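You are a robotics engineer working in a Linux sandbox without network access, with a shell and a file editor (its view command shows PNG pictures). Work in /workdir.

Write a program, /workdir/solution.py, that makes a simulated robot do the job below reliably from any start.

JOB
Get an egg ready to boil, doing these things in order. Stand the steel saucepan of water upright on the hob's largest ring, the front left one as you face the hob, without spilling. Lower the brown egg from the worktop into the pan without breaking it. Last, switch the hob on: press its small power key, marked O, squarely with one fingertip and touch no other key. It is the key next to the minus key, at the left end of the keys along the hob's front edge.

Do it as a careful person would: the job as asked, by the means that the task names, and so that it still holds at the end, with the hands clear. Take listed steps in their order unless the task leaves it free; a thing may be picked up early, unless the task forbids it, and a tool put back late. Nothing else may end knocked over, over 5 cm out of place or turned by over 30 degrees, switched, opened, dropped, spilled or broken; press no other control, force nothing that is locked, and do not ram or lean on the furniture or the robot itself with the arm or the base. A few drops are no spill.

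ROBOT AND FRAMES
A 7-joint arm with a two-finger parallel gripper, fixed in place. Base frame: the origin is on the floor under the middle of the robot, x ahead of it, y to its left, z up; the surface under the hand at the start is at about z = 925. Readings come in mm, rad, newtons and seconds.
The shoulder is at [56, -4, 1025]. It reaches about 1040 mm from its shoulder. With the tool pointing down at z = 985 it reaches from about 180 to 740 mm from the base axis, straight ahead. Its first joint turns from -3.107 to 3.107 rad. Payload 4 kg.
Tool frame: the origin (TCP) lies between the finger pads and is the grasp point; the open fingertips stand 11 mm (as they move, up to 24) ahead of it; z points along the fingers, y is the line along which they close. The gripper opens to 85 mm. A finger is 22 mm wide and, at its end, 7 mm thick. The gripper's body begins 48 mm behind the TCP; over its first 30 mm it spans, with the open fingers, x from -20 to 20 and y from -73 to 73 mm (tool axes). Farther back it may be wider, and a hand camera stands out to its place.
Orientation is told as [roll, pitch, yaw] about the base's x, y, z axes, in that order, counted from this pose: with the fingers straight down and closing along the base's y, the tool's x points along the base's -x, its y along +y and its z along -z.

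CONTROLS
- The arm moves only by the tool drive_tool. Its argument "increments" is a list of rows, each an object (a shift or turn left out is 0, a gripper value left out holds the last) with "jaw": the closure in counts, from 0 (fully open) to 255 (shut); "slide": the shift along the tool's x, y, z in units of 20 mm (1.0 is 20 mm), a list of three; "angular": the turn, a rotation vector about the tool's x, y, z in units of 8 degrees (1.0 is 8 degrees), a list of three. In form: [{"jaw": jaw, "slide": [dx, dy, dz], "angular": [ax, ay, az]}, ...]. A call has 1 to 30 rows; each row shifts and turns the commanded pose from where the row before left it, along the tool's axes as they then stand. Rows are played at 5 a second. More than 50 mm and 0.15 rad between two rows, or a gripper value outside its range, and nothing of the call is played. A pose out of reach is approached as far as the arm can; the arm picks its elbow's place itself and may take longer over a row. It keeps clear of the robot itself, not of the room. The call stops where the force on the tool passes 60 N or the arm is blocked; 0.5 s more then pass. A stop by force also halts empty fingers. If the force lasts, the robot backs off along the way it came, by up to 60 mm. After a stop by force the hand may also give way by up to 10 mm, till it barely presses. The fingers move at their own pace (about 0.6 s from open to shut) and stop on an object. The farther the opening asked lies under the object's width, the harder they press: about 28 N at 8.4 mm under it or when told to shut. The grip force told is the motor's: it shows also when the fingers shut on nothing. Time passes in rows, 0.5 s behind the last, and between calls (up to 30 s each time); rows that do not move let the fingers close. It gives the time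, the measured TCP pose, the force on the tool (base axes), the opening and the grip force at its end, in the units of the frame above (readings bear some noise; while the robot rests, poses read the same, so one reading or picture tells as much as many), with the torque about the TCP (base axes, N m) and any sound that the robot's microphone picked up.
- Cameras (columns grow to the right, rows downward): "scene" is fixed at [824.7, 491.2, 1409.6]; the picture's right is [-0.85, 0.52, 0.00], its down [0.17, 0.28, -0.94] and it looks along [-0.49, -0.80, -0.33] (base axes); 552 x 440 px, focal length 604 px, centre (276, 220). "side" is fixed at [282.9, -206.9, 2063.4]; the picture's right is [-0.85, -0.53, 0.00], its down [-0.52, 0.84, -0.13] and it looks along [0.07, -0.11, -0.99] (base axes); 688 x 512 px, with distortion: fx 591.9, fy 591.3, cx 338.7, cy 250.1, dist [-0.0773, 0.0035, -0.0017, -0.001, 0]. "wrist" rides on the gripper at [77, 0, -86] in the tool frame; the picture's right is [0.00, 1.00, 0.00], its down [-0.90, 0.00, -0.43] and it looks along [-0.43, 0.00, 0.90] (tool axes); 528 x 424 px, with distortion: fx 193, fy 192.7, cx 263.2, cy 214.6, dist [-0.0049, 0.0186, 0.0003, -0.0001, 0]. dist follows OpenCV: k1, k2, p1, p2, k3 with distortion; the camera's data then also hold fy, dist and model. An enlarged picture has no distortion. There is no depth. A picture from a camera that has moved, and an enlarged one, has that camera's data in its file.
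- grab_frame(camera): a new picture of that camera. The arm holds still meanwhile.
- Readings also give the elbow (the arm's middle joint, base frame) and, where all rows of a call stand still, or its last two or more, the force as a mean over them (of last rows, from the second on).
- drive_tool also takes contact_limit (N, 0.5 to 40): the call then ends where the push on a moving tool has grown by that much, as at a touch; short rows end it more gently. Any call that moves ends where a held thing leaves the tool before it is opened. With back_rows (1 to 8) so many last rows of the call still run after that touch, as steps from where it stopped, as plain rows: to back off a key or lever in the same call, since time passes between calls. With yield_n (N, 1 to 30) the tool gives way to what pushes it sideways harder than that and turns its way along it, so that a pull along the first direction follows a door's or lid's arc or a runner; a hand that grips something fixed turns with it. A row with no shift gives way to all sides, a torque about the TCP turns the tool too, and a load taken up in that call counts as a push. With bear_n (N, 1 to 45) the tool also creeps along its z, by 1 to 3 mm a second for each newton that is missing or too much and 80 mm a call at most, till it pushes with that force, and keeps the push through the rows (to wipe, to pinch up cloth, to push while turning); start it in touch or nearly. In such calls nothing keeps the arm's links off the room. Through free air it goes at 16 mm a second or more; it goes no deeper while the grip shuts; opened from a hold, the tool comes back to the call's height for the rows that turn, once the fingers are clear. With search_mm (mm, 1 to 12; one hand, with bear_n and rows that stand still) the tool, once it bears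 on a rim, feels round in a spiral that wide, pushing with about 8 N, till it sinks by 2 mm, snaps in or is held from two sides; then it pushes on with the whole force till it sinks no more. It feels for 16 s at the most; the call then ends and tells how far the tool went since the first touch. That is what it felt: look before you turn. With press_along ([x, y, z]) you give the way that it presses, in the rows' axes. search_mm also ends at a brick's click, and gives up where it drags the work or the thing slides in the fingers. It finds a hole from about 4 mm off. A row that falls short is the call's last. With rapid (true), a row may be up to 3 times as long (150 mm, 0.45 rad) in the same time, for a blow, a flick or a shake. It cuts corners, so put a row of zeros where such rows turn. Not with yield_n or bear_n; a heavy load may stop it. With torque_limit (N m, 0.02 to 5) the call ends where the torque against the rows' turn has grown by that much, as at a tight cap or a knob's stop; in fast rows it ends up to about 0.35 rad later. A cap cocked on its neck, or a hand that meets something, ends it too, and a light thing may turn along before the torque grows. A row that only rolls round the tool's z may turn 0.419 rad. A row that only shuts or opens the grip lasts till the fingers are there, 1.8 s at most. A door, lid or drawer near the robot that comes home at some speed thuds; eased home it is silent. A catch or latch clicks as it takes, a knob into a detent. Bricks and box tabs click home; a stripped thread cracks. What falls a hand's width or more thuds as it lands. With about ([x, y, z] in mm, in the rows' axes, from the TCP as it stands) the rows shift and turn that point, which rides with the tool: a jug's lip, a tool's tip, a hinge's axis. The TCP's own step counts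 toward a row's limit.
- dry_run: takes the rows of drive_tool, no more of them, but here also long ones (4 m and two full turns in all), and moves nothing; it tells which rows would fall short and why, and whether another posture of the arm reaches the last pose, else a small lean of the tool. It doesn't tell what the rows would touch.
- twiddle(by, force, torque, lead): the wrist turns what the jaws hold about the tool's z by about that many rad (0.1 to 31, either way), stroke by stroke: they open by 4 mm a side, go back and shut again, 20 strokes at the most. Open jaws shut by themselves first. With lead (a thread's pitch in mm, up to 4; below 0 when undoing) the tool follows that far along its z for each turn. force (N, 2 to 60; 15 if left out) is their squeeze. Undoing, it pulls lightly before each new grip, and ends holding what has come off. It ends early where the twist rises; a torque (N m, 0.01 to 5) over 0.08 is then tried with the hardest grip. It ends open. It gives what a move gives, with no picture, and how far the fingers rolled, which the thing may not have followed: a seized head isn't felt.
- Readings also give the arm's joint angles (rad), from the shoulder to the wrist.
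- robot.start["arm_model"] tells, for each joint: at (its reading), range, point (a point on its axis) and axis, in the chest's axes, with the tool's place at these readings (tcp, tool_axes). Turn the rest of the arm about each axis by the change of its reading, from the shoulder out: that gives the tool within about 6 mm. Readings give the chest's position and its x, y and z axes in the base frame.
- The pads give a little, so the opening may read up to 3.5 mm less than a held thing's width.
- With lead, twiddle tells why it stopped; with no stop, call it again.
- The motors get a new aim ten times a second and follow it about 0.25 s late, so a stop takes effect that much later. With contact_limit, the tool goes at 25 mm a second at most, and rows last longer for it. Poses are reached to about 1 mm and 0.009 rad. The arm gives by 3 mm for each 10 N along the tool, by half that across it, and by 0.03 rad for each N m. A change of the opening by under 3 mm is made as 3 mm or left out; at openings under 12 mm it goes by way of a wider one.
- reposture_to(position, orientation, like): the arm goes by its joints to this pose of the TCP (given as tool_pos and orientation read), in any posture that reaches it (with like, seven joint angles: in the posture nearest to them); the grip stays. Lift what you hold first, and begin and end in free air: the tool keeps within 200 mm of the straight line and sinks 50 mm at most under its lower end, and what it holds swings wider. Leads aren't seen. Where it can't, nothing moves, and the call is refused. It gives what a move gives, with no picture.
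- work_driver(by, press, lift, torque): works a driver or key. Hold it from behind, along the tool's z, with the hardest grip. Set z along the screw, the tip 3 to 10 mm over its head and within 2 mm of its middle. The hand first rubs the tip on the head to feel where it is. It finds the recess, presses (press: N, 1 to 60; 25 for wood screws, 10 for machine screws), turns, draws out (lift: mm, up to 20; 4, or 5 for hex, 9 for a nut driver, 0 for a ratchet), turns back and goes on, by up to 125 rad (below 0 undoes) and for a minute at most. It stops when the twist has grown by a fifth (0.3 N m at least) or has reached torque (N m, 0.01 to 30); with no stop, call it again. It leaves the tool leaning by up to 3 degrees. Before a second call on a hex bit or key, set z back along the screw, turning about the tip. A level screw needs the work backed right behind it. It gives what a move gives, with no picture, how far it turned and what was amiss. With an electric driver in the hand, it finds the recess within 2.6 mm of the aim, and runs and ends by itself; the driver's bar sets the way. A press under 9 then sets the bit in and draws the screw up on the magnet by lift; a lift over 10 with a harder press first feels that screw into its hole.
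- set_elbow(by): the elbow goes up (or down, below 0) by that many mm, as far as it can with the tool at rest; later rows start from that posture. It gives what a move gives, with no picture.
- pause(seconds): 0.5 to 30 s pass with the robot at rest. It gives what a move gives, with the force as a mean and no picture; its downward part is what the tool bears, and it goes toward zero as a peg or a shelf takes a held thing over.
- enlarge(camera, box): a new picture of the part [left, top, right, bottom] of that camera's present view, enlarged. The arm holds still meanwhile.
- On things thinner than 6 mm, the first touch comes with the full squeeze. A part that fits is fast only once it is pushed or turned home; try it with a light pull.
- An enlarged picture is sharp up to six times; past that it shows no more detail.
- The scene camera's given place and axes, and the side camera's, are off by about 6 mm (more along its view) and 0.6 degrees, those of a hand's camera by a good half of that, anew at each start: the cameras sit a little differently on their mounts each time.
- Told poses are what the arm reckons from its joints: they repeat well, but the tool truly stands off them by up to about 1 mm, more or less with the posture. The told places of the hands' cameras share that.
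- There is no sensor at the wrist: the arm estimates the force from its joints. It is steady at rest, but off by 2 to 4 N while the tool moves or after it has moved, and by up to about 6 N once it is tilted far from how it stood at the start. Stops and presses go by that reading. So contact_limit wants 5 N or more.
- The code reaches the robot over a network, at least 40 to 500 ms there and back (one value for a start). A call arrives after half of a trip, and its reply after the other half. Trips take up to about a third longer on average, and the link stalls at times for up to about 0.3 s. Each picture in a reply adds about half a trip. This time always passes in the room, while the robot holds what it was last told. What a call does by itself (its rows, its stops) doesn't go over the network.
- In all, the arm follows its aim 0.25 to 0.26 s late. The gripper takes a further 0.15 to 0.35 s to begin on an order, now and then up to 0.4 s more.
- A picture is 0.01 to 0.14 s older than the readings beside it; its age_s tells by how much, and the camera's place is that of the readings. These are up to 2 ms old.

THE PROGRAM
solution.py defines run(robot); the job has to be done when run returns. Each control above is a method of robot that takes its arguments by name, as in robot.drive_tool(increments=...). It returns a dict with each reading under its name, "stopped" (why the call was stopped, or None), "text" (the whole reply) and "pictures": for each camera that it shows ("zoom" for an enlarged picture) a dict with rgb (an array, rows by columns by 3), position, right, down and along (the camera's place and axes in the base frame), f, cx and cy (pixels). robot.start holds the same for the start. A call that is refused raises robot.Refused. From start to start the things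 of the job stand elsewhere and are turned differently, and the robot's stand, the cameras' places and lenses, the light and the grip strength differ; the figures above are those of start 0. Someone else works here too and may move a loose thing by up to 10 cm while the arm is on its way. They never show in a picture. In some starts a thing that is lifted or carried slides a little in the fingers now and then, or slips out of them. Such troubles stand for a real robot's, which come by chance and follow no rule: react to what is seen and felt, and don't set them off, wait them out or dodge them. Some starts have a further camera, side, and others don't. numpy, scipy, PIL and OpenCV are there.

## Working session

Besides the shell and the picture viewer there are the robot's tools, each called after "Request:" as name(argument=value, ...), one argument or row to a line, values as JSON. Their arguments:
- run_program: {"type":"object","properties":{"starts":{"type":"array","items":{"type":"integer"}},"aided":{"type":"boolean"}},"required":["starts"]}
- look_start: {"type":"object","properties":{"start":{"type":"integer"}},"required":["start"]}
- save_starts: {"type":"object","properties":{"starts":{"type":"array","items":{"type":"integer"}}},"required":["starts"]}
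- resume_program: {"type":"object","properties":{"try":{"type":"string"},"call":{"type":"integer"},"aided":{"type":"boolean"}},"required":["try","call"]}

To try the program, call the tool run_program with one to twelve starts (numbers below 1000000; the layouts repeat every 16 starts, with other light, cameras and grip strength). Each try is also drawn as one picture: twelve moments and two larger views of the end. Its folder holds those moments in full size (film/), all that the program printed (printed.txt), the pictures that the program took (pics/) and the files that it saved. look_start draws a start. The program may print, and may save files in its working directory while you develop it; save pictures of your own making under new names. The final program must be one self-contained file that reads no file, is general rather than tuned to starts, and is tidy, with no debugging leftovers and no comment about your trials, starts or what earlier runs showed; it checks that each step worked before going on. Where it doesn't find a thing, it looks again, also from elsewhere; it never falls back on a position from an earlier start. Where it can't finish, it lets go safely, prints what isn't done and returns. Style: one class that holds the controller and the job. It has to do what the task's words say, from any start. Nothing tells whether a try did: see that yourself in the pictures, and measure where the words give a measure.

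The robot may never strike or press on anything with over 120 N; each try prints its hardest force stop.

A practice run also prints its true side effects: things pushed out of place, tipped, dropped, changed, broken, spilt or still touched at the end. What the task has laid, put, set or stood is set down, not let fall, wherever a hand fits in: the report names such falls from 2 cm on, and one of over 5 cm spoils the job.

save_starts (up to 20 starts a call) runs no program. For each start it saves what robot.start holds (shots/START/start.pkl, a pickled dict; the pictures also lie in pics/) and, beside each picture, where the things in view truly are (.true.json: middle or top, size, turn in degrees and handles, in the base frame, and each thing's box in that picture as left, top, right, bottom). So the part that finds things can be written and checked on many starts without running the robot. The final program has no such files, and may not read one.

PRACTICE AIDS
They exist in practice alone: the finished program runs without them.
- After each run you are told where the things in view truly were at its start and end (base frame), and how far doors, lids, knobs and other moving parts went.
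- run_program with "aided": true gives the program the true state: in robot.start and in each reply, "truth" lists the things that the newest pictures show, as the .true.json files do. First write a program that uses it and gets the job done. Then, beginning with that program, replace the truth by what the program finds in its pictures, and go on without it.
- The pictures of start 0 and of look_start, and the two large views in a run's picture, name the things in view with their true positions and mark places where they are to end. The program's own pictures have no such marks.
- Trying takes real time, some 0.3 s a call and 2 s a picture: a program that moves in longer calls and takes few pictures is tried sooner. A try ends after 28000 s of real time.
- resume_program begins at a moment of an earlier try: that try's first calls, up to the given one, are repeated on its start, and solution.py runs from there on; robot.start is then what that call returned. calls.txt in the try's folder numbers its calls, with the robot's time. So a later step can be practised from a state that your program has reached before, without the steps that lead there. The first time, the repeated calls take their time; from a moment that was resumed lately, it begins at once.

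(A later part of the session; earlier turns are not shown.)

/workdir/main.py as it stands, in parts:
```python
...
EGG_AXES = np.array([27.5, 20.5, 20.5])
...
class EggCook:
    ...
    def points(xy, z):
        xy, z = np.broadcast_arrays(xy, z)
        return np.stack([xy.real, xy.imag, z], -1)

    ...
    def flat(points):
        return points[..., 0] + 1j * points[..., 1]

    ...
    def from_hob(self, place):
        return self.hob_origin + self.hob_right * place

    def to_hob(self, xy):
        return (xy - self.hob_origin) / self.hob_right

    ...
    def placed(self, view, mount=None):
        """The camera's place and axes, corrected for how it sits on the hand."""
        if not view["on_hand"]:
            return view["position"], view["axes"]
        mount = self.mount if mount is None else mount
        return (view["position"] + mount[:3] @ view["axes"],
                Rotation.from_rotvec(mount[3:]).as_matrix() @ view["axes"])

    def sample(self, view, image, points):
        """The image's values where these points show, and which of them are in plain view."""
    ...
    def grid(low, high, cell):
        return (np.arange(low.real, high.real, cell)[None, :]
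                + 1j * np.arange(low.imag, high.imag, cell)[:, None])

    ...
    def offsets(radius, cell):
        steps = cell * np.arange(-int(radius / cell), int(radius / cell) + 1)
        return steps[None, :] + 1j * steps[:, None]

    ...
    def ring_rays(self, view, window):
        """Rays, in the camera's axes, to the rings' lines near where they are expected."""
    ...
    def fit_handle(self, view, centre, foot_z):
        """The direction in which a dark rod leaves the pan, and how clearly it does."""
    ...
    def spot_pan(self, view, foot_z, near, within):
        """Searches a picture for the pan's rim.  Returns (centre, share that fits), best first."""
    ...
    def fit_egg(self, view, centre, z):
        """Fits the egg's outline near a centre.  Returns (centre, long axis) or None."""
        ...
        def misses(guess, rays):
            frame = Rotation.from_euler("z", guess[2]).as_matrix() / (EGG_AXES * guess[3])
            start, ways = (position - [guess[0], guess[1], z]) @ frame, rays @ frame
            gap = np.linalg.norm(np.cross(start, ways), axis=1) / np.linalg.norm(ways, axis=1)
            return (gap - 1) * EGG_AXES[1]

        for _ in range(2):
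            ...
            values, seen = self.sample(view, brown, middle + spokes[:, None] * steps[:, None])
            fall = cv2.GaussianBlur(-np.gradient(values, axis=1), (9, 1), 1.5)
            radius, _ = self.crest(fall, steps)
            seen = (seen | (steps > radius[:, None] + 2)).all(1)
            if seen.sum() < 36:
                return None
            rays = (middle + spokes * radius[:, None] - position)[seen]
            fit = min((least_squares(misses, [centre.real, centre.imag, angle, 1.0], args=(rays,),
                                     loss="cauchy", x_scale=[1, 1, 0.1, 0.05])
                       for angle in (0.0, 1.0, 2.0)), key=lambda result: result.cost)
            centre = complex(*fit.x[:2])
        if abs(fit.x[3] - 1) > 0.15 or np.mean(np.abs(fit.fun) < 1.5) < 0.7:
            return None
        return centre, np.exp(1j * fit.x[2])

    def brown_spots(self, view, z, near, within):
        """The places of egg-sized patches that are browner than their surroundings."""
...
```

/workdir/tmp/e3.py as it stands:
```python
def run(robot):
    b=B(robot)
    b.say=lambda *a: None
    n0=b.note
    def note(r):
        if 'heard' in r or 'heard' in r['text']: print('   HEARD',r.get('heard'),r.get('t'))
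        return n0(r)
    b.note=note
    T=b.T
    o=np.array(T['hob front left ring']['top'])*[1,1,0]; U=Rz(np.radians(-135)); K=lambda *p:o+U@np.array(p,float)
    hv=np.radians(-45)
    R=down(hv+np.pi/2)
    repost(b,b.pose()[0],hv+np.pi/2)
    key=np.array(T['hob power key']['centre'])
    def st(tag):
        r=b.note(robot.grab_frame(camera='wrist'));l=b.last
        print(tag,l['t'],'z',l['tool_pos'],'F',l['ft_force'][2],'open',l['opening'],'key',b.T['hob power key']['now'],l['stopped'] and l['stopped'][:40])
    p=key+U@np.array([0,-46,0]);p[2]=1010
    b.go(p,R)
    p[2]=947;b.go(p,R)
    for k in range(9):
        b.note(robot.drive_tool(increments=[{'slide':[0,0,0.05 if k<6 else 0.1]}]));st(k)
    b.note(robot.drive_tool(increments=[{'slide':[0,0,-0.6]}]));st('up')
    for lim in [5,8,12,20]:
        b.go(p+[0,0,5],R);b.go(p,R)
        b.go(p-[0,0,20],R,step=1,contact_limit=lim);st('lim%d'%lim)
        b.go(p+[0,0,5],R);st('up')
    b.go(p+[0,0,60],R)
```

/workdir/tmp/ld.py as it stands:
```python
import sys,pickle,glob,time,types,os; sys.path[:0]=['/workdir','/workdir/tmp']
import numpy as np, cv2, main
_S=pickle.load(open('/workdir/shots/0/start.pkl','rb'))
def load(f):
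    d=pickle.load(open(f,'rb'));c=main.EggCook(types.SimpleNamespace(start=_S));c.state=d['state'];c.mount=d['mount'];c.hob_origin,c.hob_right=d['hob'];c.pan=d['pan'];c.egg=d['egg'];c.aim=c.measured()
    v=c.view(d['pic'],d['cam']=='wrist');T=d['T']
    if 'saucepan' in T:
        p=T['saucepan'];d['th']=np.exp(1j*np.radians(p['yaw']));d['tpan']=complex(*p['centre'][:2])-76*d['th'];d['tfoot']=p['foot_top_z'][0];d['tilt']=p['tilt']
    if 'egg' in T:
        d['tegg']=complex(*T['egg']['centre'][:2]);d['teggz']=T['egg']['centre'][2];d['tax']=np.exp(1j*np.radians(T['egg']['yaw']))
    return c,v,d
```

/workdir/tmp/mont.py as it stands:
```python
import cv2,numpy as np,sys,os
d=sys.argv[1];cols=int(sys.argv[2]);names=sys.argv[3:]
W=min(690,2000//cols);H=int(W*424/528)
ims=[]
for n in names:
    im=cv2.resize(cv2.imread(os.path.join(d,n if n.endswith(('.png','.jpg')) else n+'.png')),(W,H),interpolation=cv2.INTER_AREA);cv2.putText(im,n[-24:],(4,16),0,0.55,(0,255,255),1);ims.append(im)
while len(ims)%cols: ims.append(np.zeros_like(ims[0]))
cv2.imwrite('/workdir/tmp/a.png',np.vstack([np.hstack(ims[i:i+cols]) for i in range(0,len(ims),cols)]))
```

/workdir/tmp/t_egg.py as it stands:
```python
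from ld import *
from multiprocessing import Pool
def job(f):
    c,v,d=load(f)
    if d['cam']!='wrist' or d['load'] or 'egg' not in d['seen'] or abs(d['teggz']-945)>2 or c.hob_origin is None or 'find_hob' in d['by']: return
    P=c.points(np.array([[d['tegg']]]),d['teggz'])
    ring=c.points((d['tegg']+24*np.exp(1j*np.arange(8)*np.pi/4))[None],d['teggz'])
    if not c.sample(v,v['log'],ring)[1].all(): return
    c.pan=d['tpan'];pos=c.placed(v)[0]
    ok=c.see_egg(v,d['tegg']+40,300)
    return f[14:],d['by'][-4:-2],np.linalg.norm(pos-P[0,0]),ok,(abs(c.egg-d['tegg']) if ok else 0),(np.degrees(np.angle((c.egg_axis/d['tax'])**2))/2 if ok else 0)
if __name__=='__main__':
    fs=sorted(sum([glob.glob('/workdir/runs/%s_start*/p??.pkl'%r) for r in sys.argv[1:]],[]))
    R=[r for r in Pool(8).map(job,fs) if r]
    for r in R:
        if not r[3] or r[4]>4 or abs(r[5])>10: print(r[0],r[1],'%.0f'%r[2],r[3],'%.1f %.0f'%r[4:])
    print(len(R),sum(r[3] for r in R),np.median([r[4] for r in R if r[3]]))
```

```bash
cd /workdir; for s in 10 14; do sed -n '/stand_pan ->/,/take_egg -> True/p' runs/010_start$s/log.txt | grep -v drive | cut -c1-150|sed 's/pan (.*egg/egg/'; done; python3 tmp/mont.py runs 4 010_start0/p06.jpg 010_start0/p14.jpg 010_start3/p07.jpg 010_start14/p07.jpg 010_start10/p13.jpg 010_start10/p14.jpg 010_start14/p12.jpg 010_start14/p13.jpg
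```

```text
stand_pan -> None
  #39 PIC 13  egg [253.0, -267.0, 945.0] 151.0
see_egg -> False (255.2,-270.1) <-26.2>
  #41 PIC 14  egg [253.0, -267.0, 945.0] 151.0
see_egg -> False (255.2,-270.1) <-26.2>
  #43 PIC 15  egg [253.0, -267.0, 945.0] 151.0
see_egg -> False (255.2,-270.1) <-26.2>
  #45 PIC 16  egg [253.0, -267.0, 945.0] 151.0
see_egg -> True (250.7,-266.0) <-36.7>
  #48 PIC 17  egg [253.0, -267.0, 945.0] 151.0
see_egg -> True (252.6,-267.8) <141.9>
  #52 PIC 18  egg [253.0, -267.0, 945.0] 151.0
take_egg -> True
stand_pan -> None
  #39 PIC 12  egg [415.0, -336.0, 945.0] 6.0
see_egg -> True (415.4,-335.3) <11.6>
  #42 PIC 13  egg [415.0, -336.0, 945.0] 6.0
see_egg -> False (415.4,-335.3) <11.6>
take_egg -> False
  #46 PIC 14  egg [415.0, -336.0, 945.0] 6.0
see_egg -> True (414.7,-335.3) <-169.1>
  #49 PIC 15  egg [415.0, -336.0, 945.0] 6.0
see_egg -> False (414.7,-335.3) <-169.1>
take_egg -> False
  #53 PIC 16  egg [415.0, -336.0, 945.0] 6.0
see_egg -> True (415.4,-335.3) <10.9>
  #56 PIC 17  egg [415.0, -336.0, 945.0] 6.0
see_egg -> True (415.2,-334.7) <5.5>
  #60 PIC 18  egg [415.0, -336.0, 945.0] 6.0
take_egg -> True
```

View /workdir/tmp/a.png

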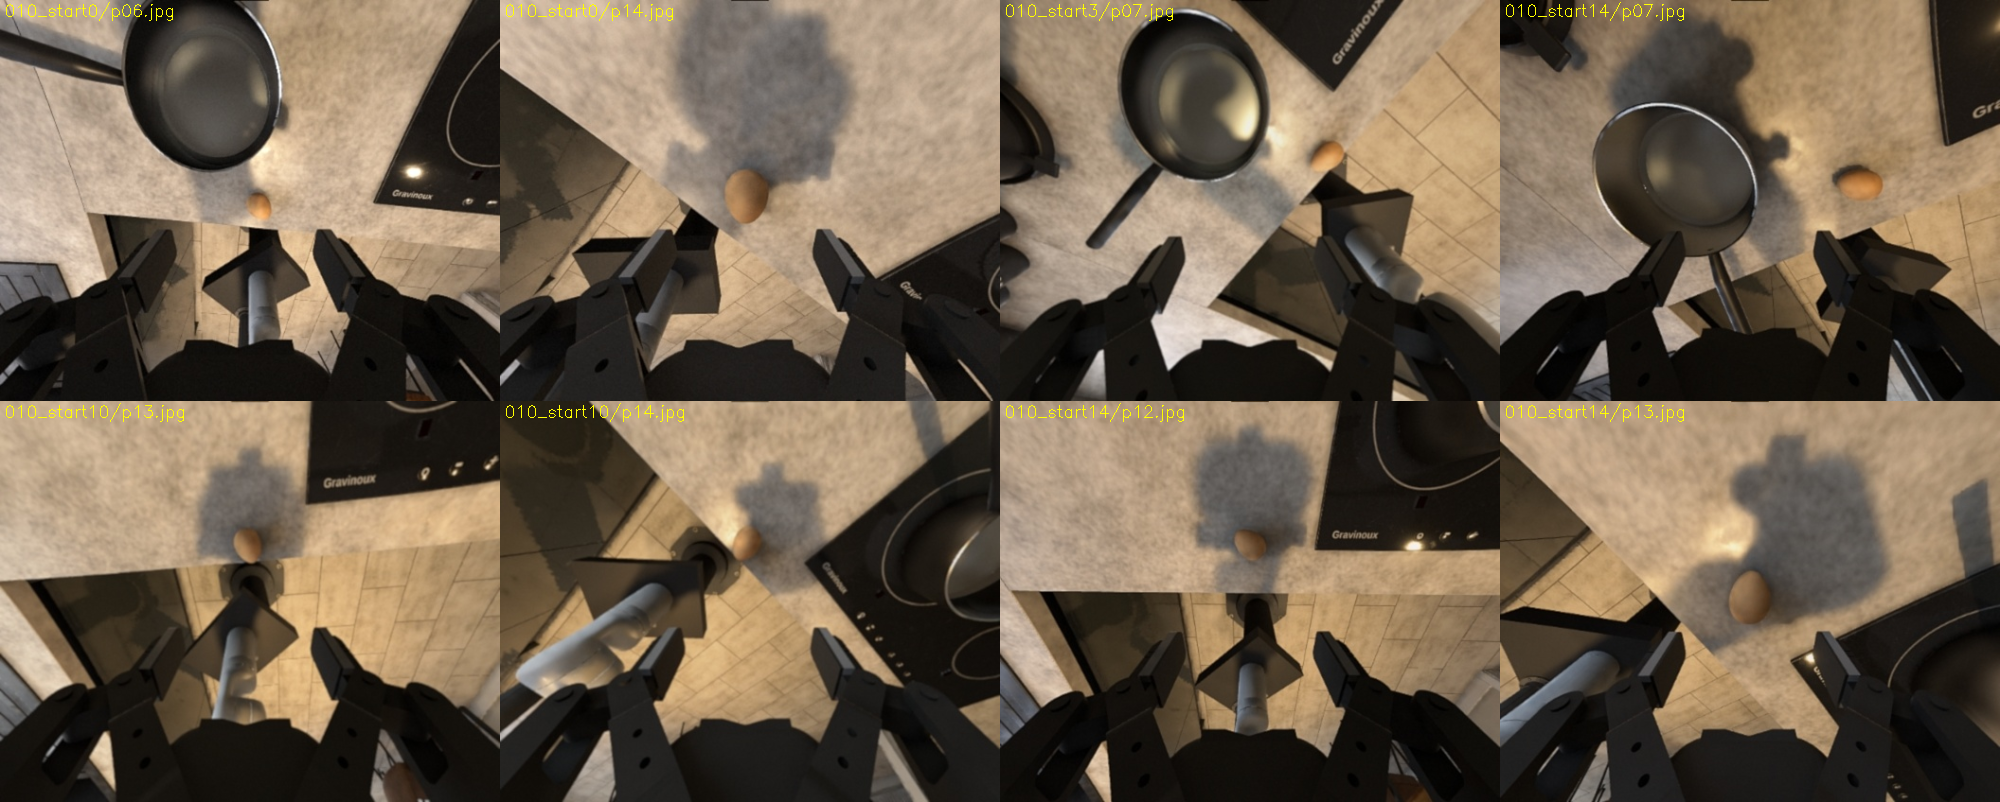

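```bash
cd /workdir/tmp; cat > t_e2.py <<'E'
from ld import *
fs='0/p06 0/p14 3/p07 14/p07 10/p13 10/p14 14/p12 14/p13 13/p12 13/p14 0/p07 2/p06'.split()
ims=[];ims2=[];ims3=[]
for n in fs:
    c,v,d=load('/workdir/runs/010_start%s.pkl'%n)
    pos,_=c.placed(v);mid=c.points(d['tegg'],945.5)
    sides=np.linalg.svd((mid-pos)[None])[2][1:]
    o=c.offsets(40,0.5);P=mid+o.real[...,None]*sides[0]+o.imag[...,None]*sides[1]
    L,seen=c.sample(v,v['log'],P)
    ims.append(np.clip(np.exp(L)-8,0,255).astype(np.uint8)[:,:,::-1])
    b=L@np.array([1,-.3,-.7]);ims2.append(cv2.cvtColor(np.clip(b*300+30,0,255).astype(np.uint8),cv2.COLOR_GRAY2BGR))
    b=L@np.array([1,-1.2,.2]);ims3.append(cv2.cvtColor(np.clip(b*800+40,0,255).astype(np.uint8),cv2.COLOR_GRAY2BGR))
    print(n,[round(abs(s-d['tegg'])) for s in c.brown_spots(v,945.5,d['tegg']+40,300)])
cv2.imwrite('a.png',np.vstack([np.hstack(x) for x in (ims,ims2,ims3)]))
E
python3 t_e2.py
```

```text
0/p06 [6, 85, 191]
0/p14 [6]
3/p07 [13, 236, 142, 266, 95]
14/p07 [7, 318, 164, 335, 308, 254]
10/p13 [10, 238, 191, 69, 114, 168]
10/p14 [10, 180, 273, 259, 304, 134]
14/p12 [7, 273, 153, 154]
14/p13 [6, 249, 112, 152, 225, 150]
13/p12 [7, 260, 234, 238, 151]
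13/p14 [8, 222, 160, 149]
0/p07 [6, 112]
2/p06 [6, 284, 137, 222, 206]
```

View /workdir/tmp/a.png

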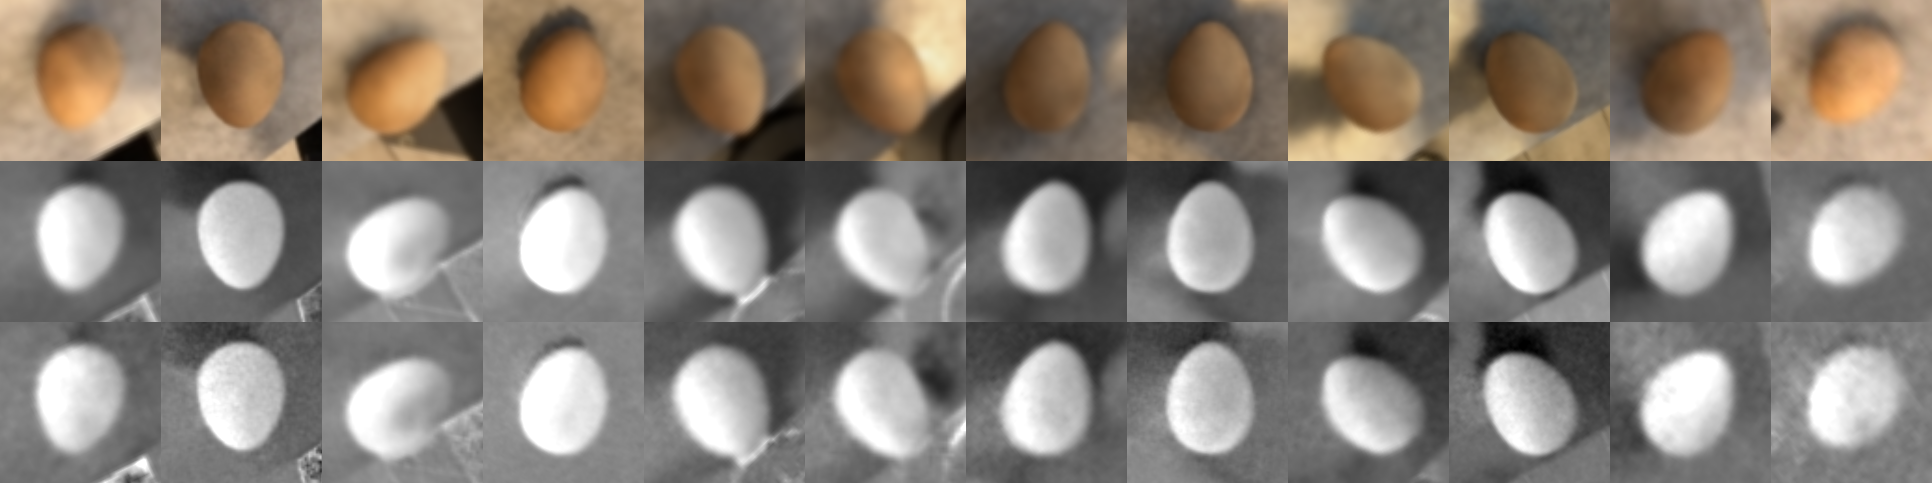

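```bash
cd /workdir/tmp; sed 's/^        if abs(fit.x\[3\] - 1) > 0.15/        print("   ",fit.x[2:].round(2),np.mean(np.abs(fit.fun) < 1.5).round(2),np.mean(np.abs(fit.fun) < 2.5).round(2),fit.nfev)\n&/' ../main.py > m2.py; cat > t_e3.py <<'E'
import m2,sys;sys.modules['main']=m2
from ld import *
fs='0/p06 0/p14 3/p07 14/p07 10/p13 10/p14 14/p12 14/p13 13/p12 13/p14 0/p07 2/p06'.split()
for n in fs:
    c,v,d=load('/workdir/runs/010_start%s.pkl'%n)
    s=c.brown_spots(v,945.5,d['tegg'],100)[0]
    r=c.fit_egg(v,s,945.5);print(n,r and round(abs(r[0]-d['tegg']),1))
E
python3 t_e3.py
```

```text
0/p06 None
0/p14 None
3/p07 None
14/p07 None
    [2.63 1.05] 0.75 0.92 14
10/p13 1.3
    [-0.5   1.01] 0.92 0.94 16
10/p14 1.1
    [0.2  1.03] 0.96 1.0 11
14/p12 0.8
    [0.1  1.03] 1.0 1.0 13
14/p13 1.5
    [2.21 1.01] 1.0 1.0 8
13/p12 2.2
13/p14 None
0/p07 None
    [0.65 1.02] 1.0 1.0 13
2/p06 4.2
```

```bash
cd /workdir; python3 - <<'E'
s=open('main.py').read()
s=s.replace("""            return (gap - 1) * EGG_AXES[1]
""","""            return (gap - 1) * EGG_AXES[1] * guess[3]
""")
s=s.replace("""                                     loss="cauchy", x_scale=[1, 1, 0.1, 0.05])
""","""                                     loss="cauchy", f_scale=1.5, x_scale=[1, 1, 0.1, 0.05],
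                                     bounds=([-np.inf] * 3 + [0.7], [np.inf] * 3 + [1.3]))
""")
s=s.replace("np.mean(np.abs(fit.fun) < 1.5) < 0.7:","np.mean(np.abs(fit.fun) < 2) < 0.7:")
open('main.py','w').write(s)
E
cd tmp; sed -i 's/Pool(8)/Pool(2)/' t_egg.py; OMP_NUM_THREADS=1 python3 t_egg.py 010
cat > t_pan.py <<'E'
from ld import *
from multiprocessing import Pool
def job(f):
    c,v,d=load(f)
    if d['cam']!='wrist' or d['load']=='pan' or c.hob_origin is None or 'find_hob' in d['by'] or 'switch_on' in d['by']: return
    ring=c.points((d['tpan']+84*np.exp(1j*np.arange(60)*np.pi/30))[None],d['tfoot']+90)
    vis=c.sample(v,v['log'],ring)[1].mean()
    pos=c.placed(v)[0]
    if pos[2]<1130: return
    near=c.flat(pos)
    fits=c.spot_pan(v,d['tfoot'],near,350)
    out=[]
    for ce,sh in fits:
        h,cl=c.fit_handle(v,ce,d['tfoot'])
        out.append((abs(ce-d['tpan']),sh,cl,np.degrees(np.angle(h/d['th'])),c.to_hob(ce)))
    return f[18:-4],d['tfoot'],vis,pos[2],abs(near-d['tpan']),out
if __name__=='__main__':
    fs=sorted(sum([glob.glob('/workdir/runs/%s_start*/p??.pkl'%r) for r in sys.argv[1:]],[]))
    R=[r for r in Pool(2).map(job,fs) if r];n=0;E=[]
    for name,foot,vis,z,dist,out in R:
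        good=[o for o in out if o[0]<10];bad=[o for o in out if o[0]>=10]
        if good:E.append(good[0][0])
        if vis>0.5 and dist<330 and (not good or good[0][0]>4 or good[0][1]<0.85 or (foot<928 and (good[0][2]<0.4 or abs(good[0][3])>5))): print('WEAK',name,foot,'vis %.2f z %.0f d %.0f'%(vis,z,dist),['%.1f %.2f %.2f %.0f'%o[:4] for o in good])
        for o in bad: print('   false',name,'z %.0f'%z,'%.0f %.2f %.2f'%o[:3],np.round(o[4]))
    print(len(R),len(E),np.median(E))
E
OMP_NUM_THREADS=1 python3 t_pan.py 010
```

```text
010_start2/p06.pkl ['stand_pan', 'find_egg'] 392 True 4.2 -2
010_start3/p07.pkl ['stand_pan', 'find_egg'] 336 True 4.2 1
010_start3/p15.pkl ['work', 'lower_egg'] 125 True 4.5 2
010_start4/p07.pkl ['work', 'stand_pan'] 271 True 4.0 1
77 77 2.0138402036674012
   false start0/p04 z 1281 358 0.92 0.15 (-94-9j)
   false start0/p05 z 1281 348 0.84 0.15 (-106+2j)
WEAK start0/p07 925.0 vis 0.72 z 1245 d 208 ['2.5 0.98 0.20 81']
   false start1/p04 z 1280 311 0.82 0.48 (-93-13j)
WEAK start1/p05 925.0 vis 1.00 z 1283 d 6 ['0.2 1.00 0.39 1']
   false start1/p05 z 1283 311 0.66 0.31 (-93-6j)
WEAK start1/p07 925.0 vis 0.85 z 1180 d 110 ['0.8 0.96 0.38 -65']
   false start10/p06 z 1255 384 0.80 0.14 (-99-12j)
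   false start13/p04 z 1290 403 0.88 0.29 (-91-11j)
   false start13/p04 z 1290 217 0.70 0.28 (-547-302j)
   false start13/p06 z 1255 396 0.85 0.28 (-99-10j)
WEAK start13/p07 925.0 vis 0.85 z 1189 d 124 ['2.0 0.97 0.37 -57']
   false start13/p12 z 1256 185 0.70 0.09 (-152-108j)
   false start14/p04 z 1288 353 0.91 0.14 (-91-16j)
   false start14/p05 z 1289 345 0.91 0.15 (-100-13j)
WEAK start14/p06 925.0 vis 1.00 z 1252 d 36 ['1.8 1.00 0.29 0']
   false start14/p06 z 1252 346 0.98 0.14 (-100-12j)
WEAK start14/p07 925.0 vis 0.85 z 1188 d 112 ['1.3 1.00 0.23 2']
   false start15/p04 z 1291 359 0.79 0.15 (-90-11j)
   false start15/p05 z 1253 349 0.73 0.14 (-101-9j)
   false start15/p11 z 1254 67 0.66 0.15 (-68-7j)
   false start2/p04 z 1287 349 0.66 0.26 (-91-10j)
   false start2/p05 z 1286 340 0.70 0.24 (-102-3j)
WEAK start2/p08 925.0 vis 0.87 z 1185 d 114 ['0.9 0.94 0.25 -1']
WEAK start2/p17 931.0 vis 0.72 z 1174 d 32 ['4.1 0.96 0.08 10']
   false start3/p04 z 1286 188 0.84 0.15 (-91-10j)
   false start3/p05 z 1287 220 0.85 0.43 (-60-2j)
   false start4/p04 z 1284 302 1.00 0.14 (-92-9j)
   false start4/p05 z 1288 307 0.86 0.14 (-89-3j)
WEAK start4/p07 925.0 vis 0.82 z 1200 d 104 ['1.5 0.96 0.28 116']
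   false start5/p04 z 1288 356 0.91 0.24 (-92-12j)
   false start5/p05 z 1291 348 0.84 0.21 (-101-3j)
   false start5/p06 z 1254 348 0.98 0.25 (-100-12j)
WEAK start5/p07 925.0 vis 0.87 z 1187 d 110 ['1.9 0.95 0.26 -1']
   false start6/p04 z 1279 383 0.96 0.14 (-93-13j)
WEAK start6/p05 925.0 vis 1.00 z 1280 d 40 ['1.4 0.97 0.20 170']
WEAK start6/p07 925.0 vis 1.00 z 1281 d 38 ['1.1 0.98 0.20 169']
WEAK start6/p09 925.0 vis 1.00 z 1280 d 38 ['1.6 0.97 0.20 170']
WEAK start6/p11 925.0 vis 1.00 z 1281 d 38 ['1.5 0.97 0.20 170']
   false start6/p12 z 1279 450 0.70 0.23 (-21-12j)
   false start7/p04 z 1285 400 0.98 0.37 (-92-9j)
WEAK start7/p08 925.0 vis 0.87 z 1185 d 113 ['1.0 0.98 0.33 -0']
108 91 1.3431597919745988
```

```bash
cd /workdir/tmp; cat > t_h2.py <<'E'
from ld import *
fs='0/p04 0/p07 1/p05 1/p07 13/p07 14/p06 14/p07 2/p08 4/p07 5/p07 6/p05 7/p08 3/p05 10/p05 15/p05 13/p11 2/p12 3/p12 0/p12 5/p11'.split()
ims=[]
for n in fs:
    c,v,d=load('/workdir/runs/010_start%s.pkl'%n)
    g=c.grid(60-50j,280+50j,0.6)
    L,seen=c.sample(v,v['log'],c.points(d['tpan']+d['th']*g,d['tfoot']+82+0.125*g.real))
    im=np.clip(255*((np.exp(L)-8).clip(0)/255)**0.7,0,255).astype(np.uint8)[:,:,::-1].copy();im[~seen]//=3;im[~seen,2]=90
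    cv2.putText(im,n,(4,14),0,0.5,(0,255,255),1);ims.append(im)
cv2.imwrite('a.png',np.vstack([np.hstack(ims[i:i+5]) for i in range(0,20,5)]))
E
python3 t_h2.py
```

```text
(no output)
```

View /workdir/tmp/a.png

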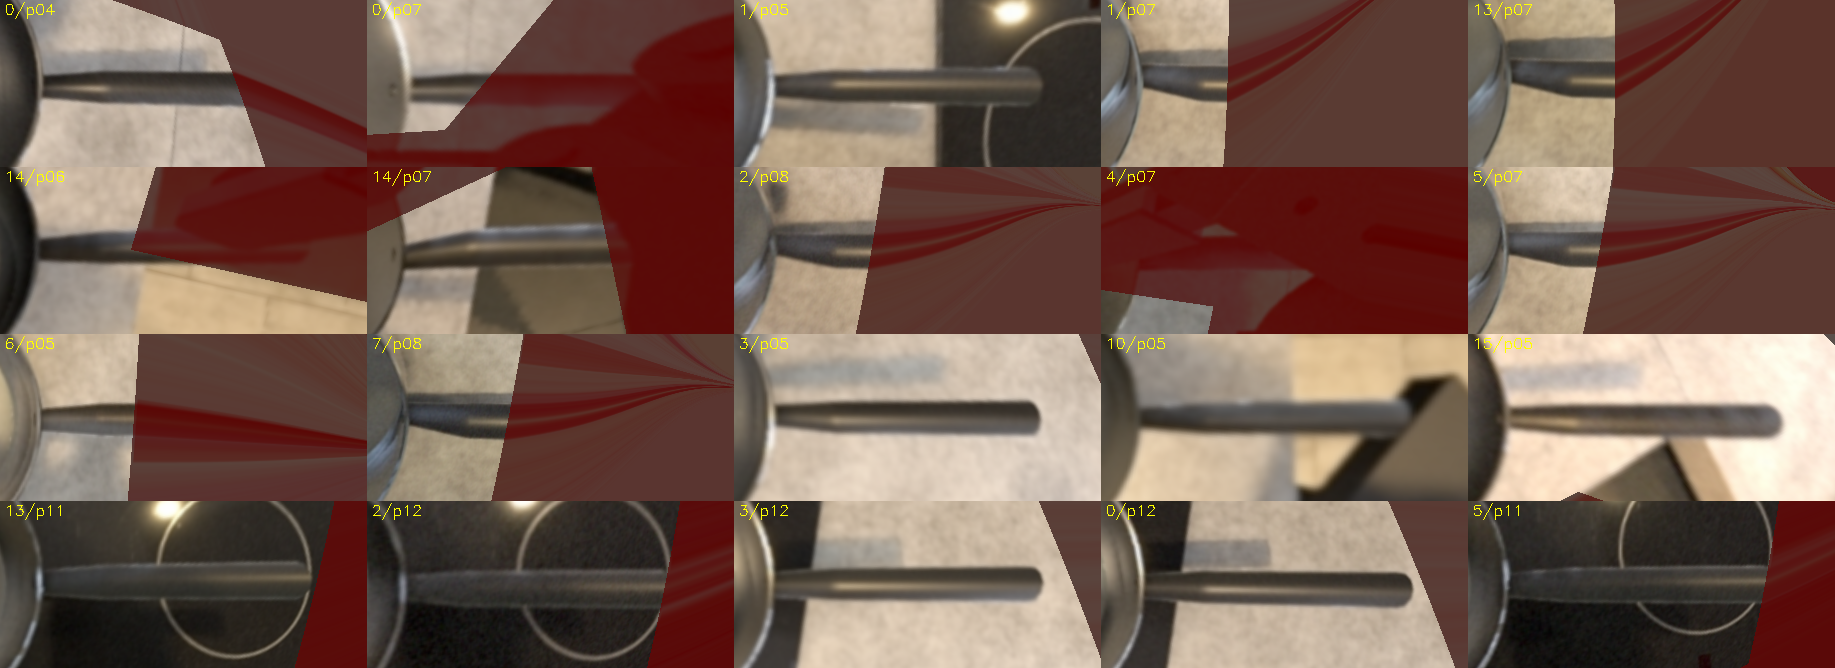

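```bash
cd /workdir/tmp; cat > t_h3.py <<'E'
from ld import *
def ev(c,v,centre,foot):
    ways=np.exp(1j*np.radians(np.arange(0,360,1.0)))
    along=np.arange(108,228,6.0)
    grey=v['log'].mean(2)
    S=[c.sample(v,grey,c.points(centre+ways[:,None]*(along+1j*a),foot+82+0.125*along)) for a in (-16,-6,6,16)]
    val,seen=map(np.array,zip(*S))
    a,b=val[0]-val[1],val[3]-val[2]
    e=np.minimum(np.abs(a),np.abs(b))*(a*b>0)
    e=np.clip(e/np.where(a>0,0.6,0.3),0,1)*seen.all(0)
    return e.mean(1),seen.all(0).mean(1),ways
R=[]
for f in sorted(glob.glob('/workdir/runs/010_start*/p??.pkl')):
    c,v,d=load(f)
    if d['load'] or c.hob_origin is None or 'find_hob' in d['by'] or 'switch_on' in d['by']: continue
    pos=c.placed(v)[0]
    if pos[2]<1200 or abs(c.flat(pos)-d['tpan'])>250: continue
    s,vis,ways=ev(c,v,d['tpan']+1+1j,d['tfoot']);near=np.abs(np.angle(ways/d['th']))<0.12
    R.append((s[near].max(),s[~near].max(),vis[near].mean(),d['tfoot'],f[23:-4]))
R.sort()
print('\n'.join('%.2f false %.2f vis %.2f %d %s'%r for r in R[:32]));print(len(R),sorted(round(r[1],2) for r in R)[-8:])
E
python3 t_h3.py
```

```text
0.00 false 0.25 vis 0.00 925 4/p07
0.09 false 0.16 vis 0.08 925 0/p07
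0.23 false 0.34 vis 0.25 925 6/p11
0.26 false 0.33 vis 0.30 925 6/p07
0.27 false 0.37 vis 0.30 925 6/p09
0.27 false 0.34 vis 0.30 925 6/p05
0.30 false 0.22 vis 0.30 925 14/p06
0.45 false 0.20 vis 0.47 925 14/p04
0.50 false 0.24 vis 0.48 925 0/p06
0.58 false 0.27 vis 0.58 925 6/p10
0.65 false 0.25 vis 0.65 925 10/p06
0.72 false 0.31 vis 0.75 925 6/p04
0.74 false 0.19 vis 1.00 925 2/p07
0.75 false 0.25 vis 0.72 925 0/p04
0.76 false 0.21 vis 0.82 925 10/p04
0.85 false 0.38 vis 1.00 931 13/p20
0.86 false 0.47 vis 1.00 931 13/p11
0.86 false 0.21 vis 1.00 925 2/p05
0.89 false 0.40 vis 1.00 925 1/p04
0.89 false 0.27 vis 1.00 925 2/p06
0.90 false 0.33 vis 1.00 925 10/p05
0.91 false 0.31 vis 1.00 925 1/p06
0.92 false 0.22 vis 1.00 925 7/p07
0.92 false 0.17 vis 1.00 925 2/p04
0.93 false 0.31 vis 1.00 925 1/p05
0.93 false 0.40 vis 1.00 931 2/p20
0.94 false 0.32 vis 1.00 931 1/p19
0.94 false 0.44 vis 1.00 931 7/p20
0.95 false 0.38 vis 1.00 925 15/p05
0.95 false 0.33 vis 1.00 931 1/p11
0.95 false 0.36 vis 1.00 931 4/p19
0.95 false 0.37 vis 1.00 931 4/p11
67 [np.float64(0.44), np.float64(0.46), np.float64(0.47), np.float64(0.47), np.float64(0.53), np.float64(0.55), np.float64(0.57), np.float64(0.58)]
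```

```bash
cd /workdir/tmp; cat > t_k.py <<'E'
from ld import *
ims=[]
for dd in sorted(glob.glob('/workdir/runs/010_start*')):
  for f in sorted(glob.glob(dd+'/p??.pkl')):
    c,v,d=load(f)
    if 'switch_on' not in d['by']: continue
    g=c.grid(-50-25j,110+25j,0.25)[::-1]
    L,seen=c.sample(v,v['log'],c.points(c.from_hob(main.POWER_KEY+g),932.5))
    im=np.clip(255*((np.exp(L)-8).clip(0)/255)**0.7,0,255).astype(np.uint8)[:,:,::-1].copy()
    for k in (0,40,80): cv2.circle(im,(200+4*k,100),2,(0,0,255),-1)
    t=c.to_hob(complex(*d['T']['hob power key']['centre'][:2]))-main.POWER_KEY
    cv2.circle(im,(int(200+4*t.real),int(100-4*t.imag)),2,(0,255,0),-1)
    cv2.putText(im,f[18:],(4,14),0,0.5,(0,255,255),1);ims.append(im);break
ims.append(ims[0]*0)
cv2.imwrite('a.png',np.vstack([np.hstack(ims[i:i+3]) for i in range(0,12,3)]))
print(d['T']['hob power key'])
E
python3 t_k.py
```

```text
{'name': 'hob power key', 'centre': [158.0, -540.0, 931.0], 'handles': [[158.0, -540.0, 933.0]], 'moves': 'slides', 'axis': [0.0, 0.0, -1.0], 'now': -0.0, 'shut_open': [0.0, 2.0]}
```

View /workdir/tmp/a.png

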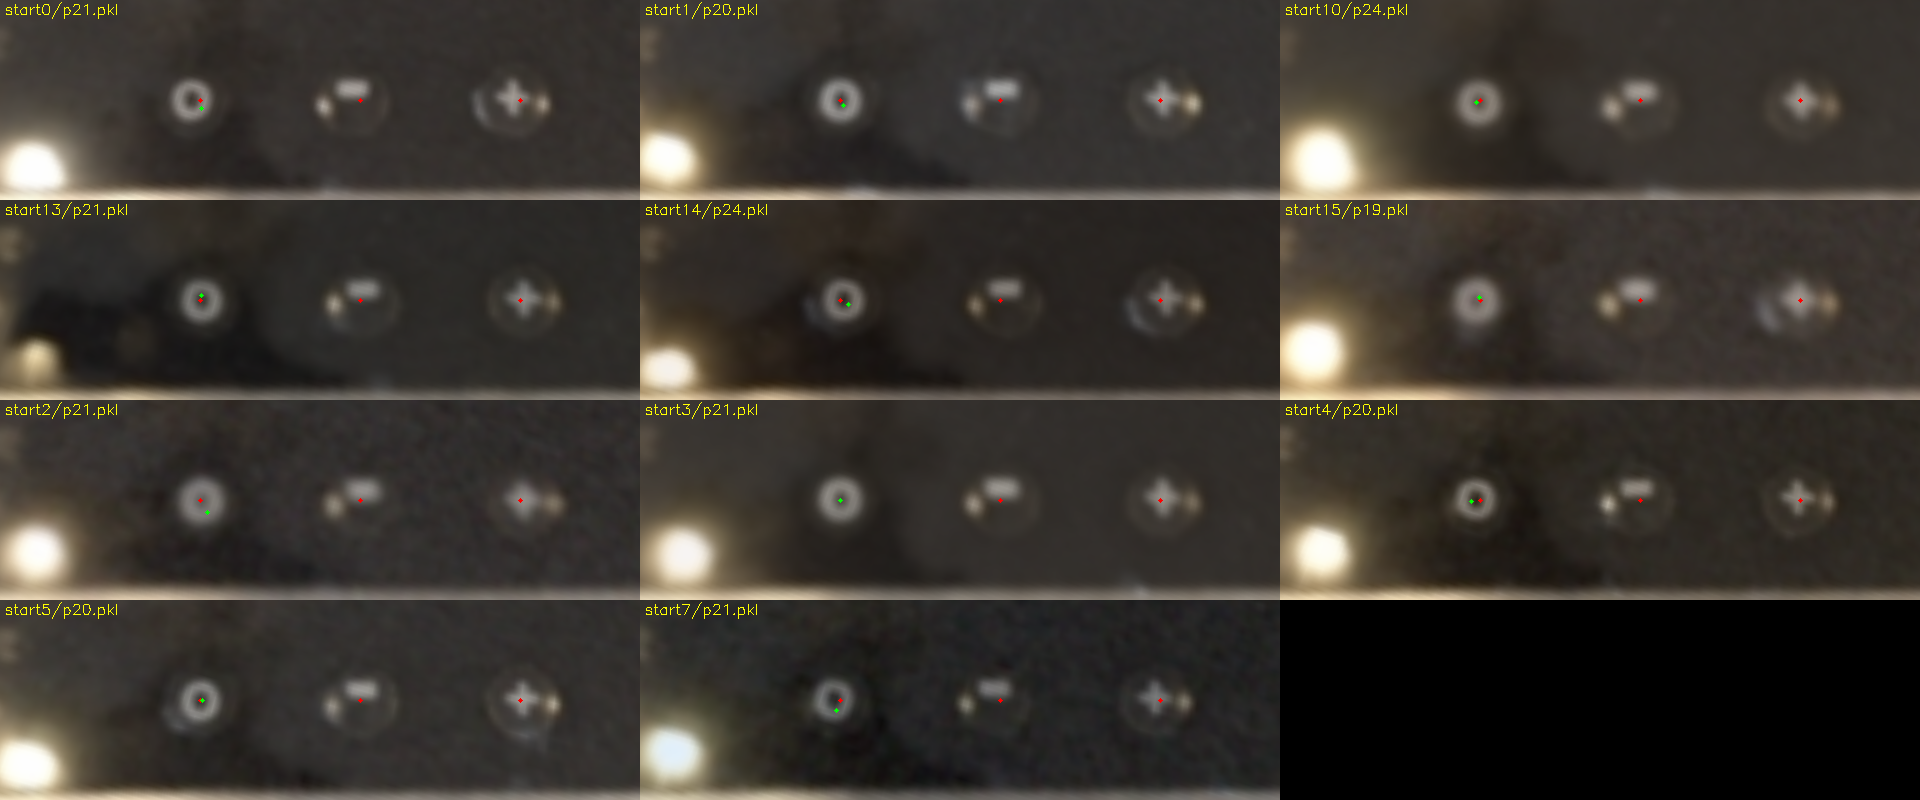

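```bash
cd /workdir/tmp; cat > t_ba.py <<'E'
from ld import *
from scipy.optimize import least_squares
D=[]
for dd in sorted(glob.glob('/workdir/runs/010_start*')):
    fs=sorted(glob.glob(dd+'/p??.pkl'));c,_,d=load(fs[4])
    t=complex(*d['T']['hob front left ring']['centre'][:2]);o=289.86-647.0j;q=(t-o)/35.355;t=o+35.355*complex(round(q.real),round(q.imag))
    vs=[load(f)[1] for f in fs[:3]];c.state=dict(c.state,opening=85)
    D.append((c,t,vs,[c.ring_rays(v,5) for v in vs]))
R=np.exp(-0.75j*np.pi);sp=np.array([3,3,3,.005,.005,.005])
def res(x):
    rings=[(0j,x[0])]+[(complex(*x[1+3*k:3+3*k]),x[3+3*k]) for k in range(3)];out=[]
    for i,(c,t,vs,rays) in enumerate(D):
        m=x[10+6*i:16+6*i]
        for v,pr in zip(vs,rays):
            p,a=c.placed(v,m*sp)
            for (ce,r),l in zip(rings,pr):
                w=l@a;h=c.flat(p+w*(931-p[2])/w[:,2:]);out.append(np.abs(h-t-R*ce)-r)
        out.append(m)
    return np.concatenate(out)
x0=np.r_[105,0,208,75,297,-10,75,297,198,90,np.concatenate([d[0].mount/sp for d in D])]
f=least_squares(res,x0,loss='soft_l1',f_scale=0.5,max_nfev=25)
print(f.x[:10].round(2),np.median(np.abs(f.fun)));print((f.x[10:].reshape(-1,6)*sp*[1,1,1,57,57,57]).round(1))
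print([[len(l) for l in pr] for pr in D[0][3]])
E
python3 t_ba.py
```

```text
Traceback (most recent call last):
  File "/workdir/tmp/t_ba.py", line 6, in <module>
    t=complex(*d['T']['hob front left ring']['centre'][:2]);o=289.86-647.0j;q=(t-o)/35.355;t=o+35.355*complex(round(q.real),round(q.imag))
               ~~~~~~~~~~~~~~~~~~~~~~~~~~~~~^^^^^^^^^^
KeyError: 'centre'
```

```bash
cd /workdir/tmp; python3 -c "
import pickle;print(pickle.load(open('/workdir/runs/010_start13/p09.pkl','rb'))['T']['hob front left ring'])"; sed -i "s/t=complex(\*d\['T'\]\['hob front left ring'\]\['centre'\]\[:2\])/t=c.hob_origin/" t_ba.py; python3 t_ba.py
```

```text
{'name': 'hob front left ring', 'top': [325.0, -612.0, 931.0], 'size': [168.0, 168.0], 'yaw': -135.0}
[104.06  -1.84 207.33  74.12 294.27  -7.95  74.36 292.35 199.69  89.32] 0.520702881199341
[[ 3.7  3.8 11.9  0.1 -0.2  0. ]
 [-3.9 -0.  10.4 -0.  -0.4  0.6]
 [ 1.1  4.6  2.3  0.  -0.1  0.5]
 [ 1.3 -4.4 -4.   0.3 -0.2  0.6]
 [ 1.1  0.9  2.6  0.1  0.   0. ]
 [-1.5 -0.9 -0.5 -0.1 -0.1  0.7]
 [ 0.2  0.4  5.2  0.   0.2  0.1]
 [-0.3 -1.1  3.8 -0.  -0.1  0.6]
 [-1.7 -1.4  4.8  0.1 -0.1  0.6]
 [-1.4  3.7  3.9  0.  -0.1  0.1]
 [ 3.4 -0.5 12.3  0.1 -0.2  0.3]
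 [-1.6  0.6  6.2 -0.3 -0.3  0.7]]
[[89, 40, 87, 11], [81, 56, 46, 78], [90, 90, 0, 22]]
```

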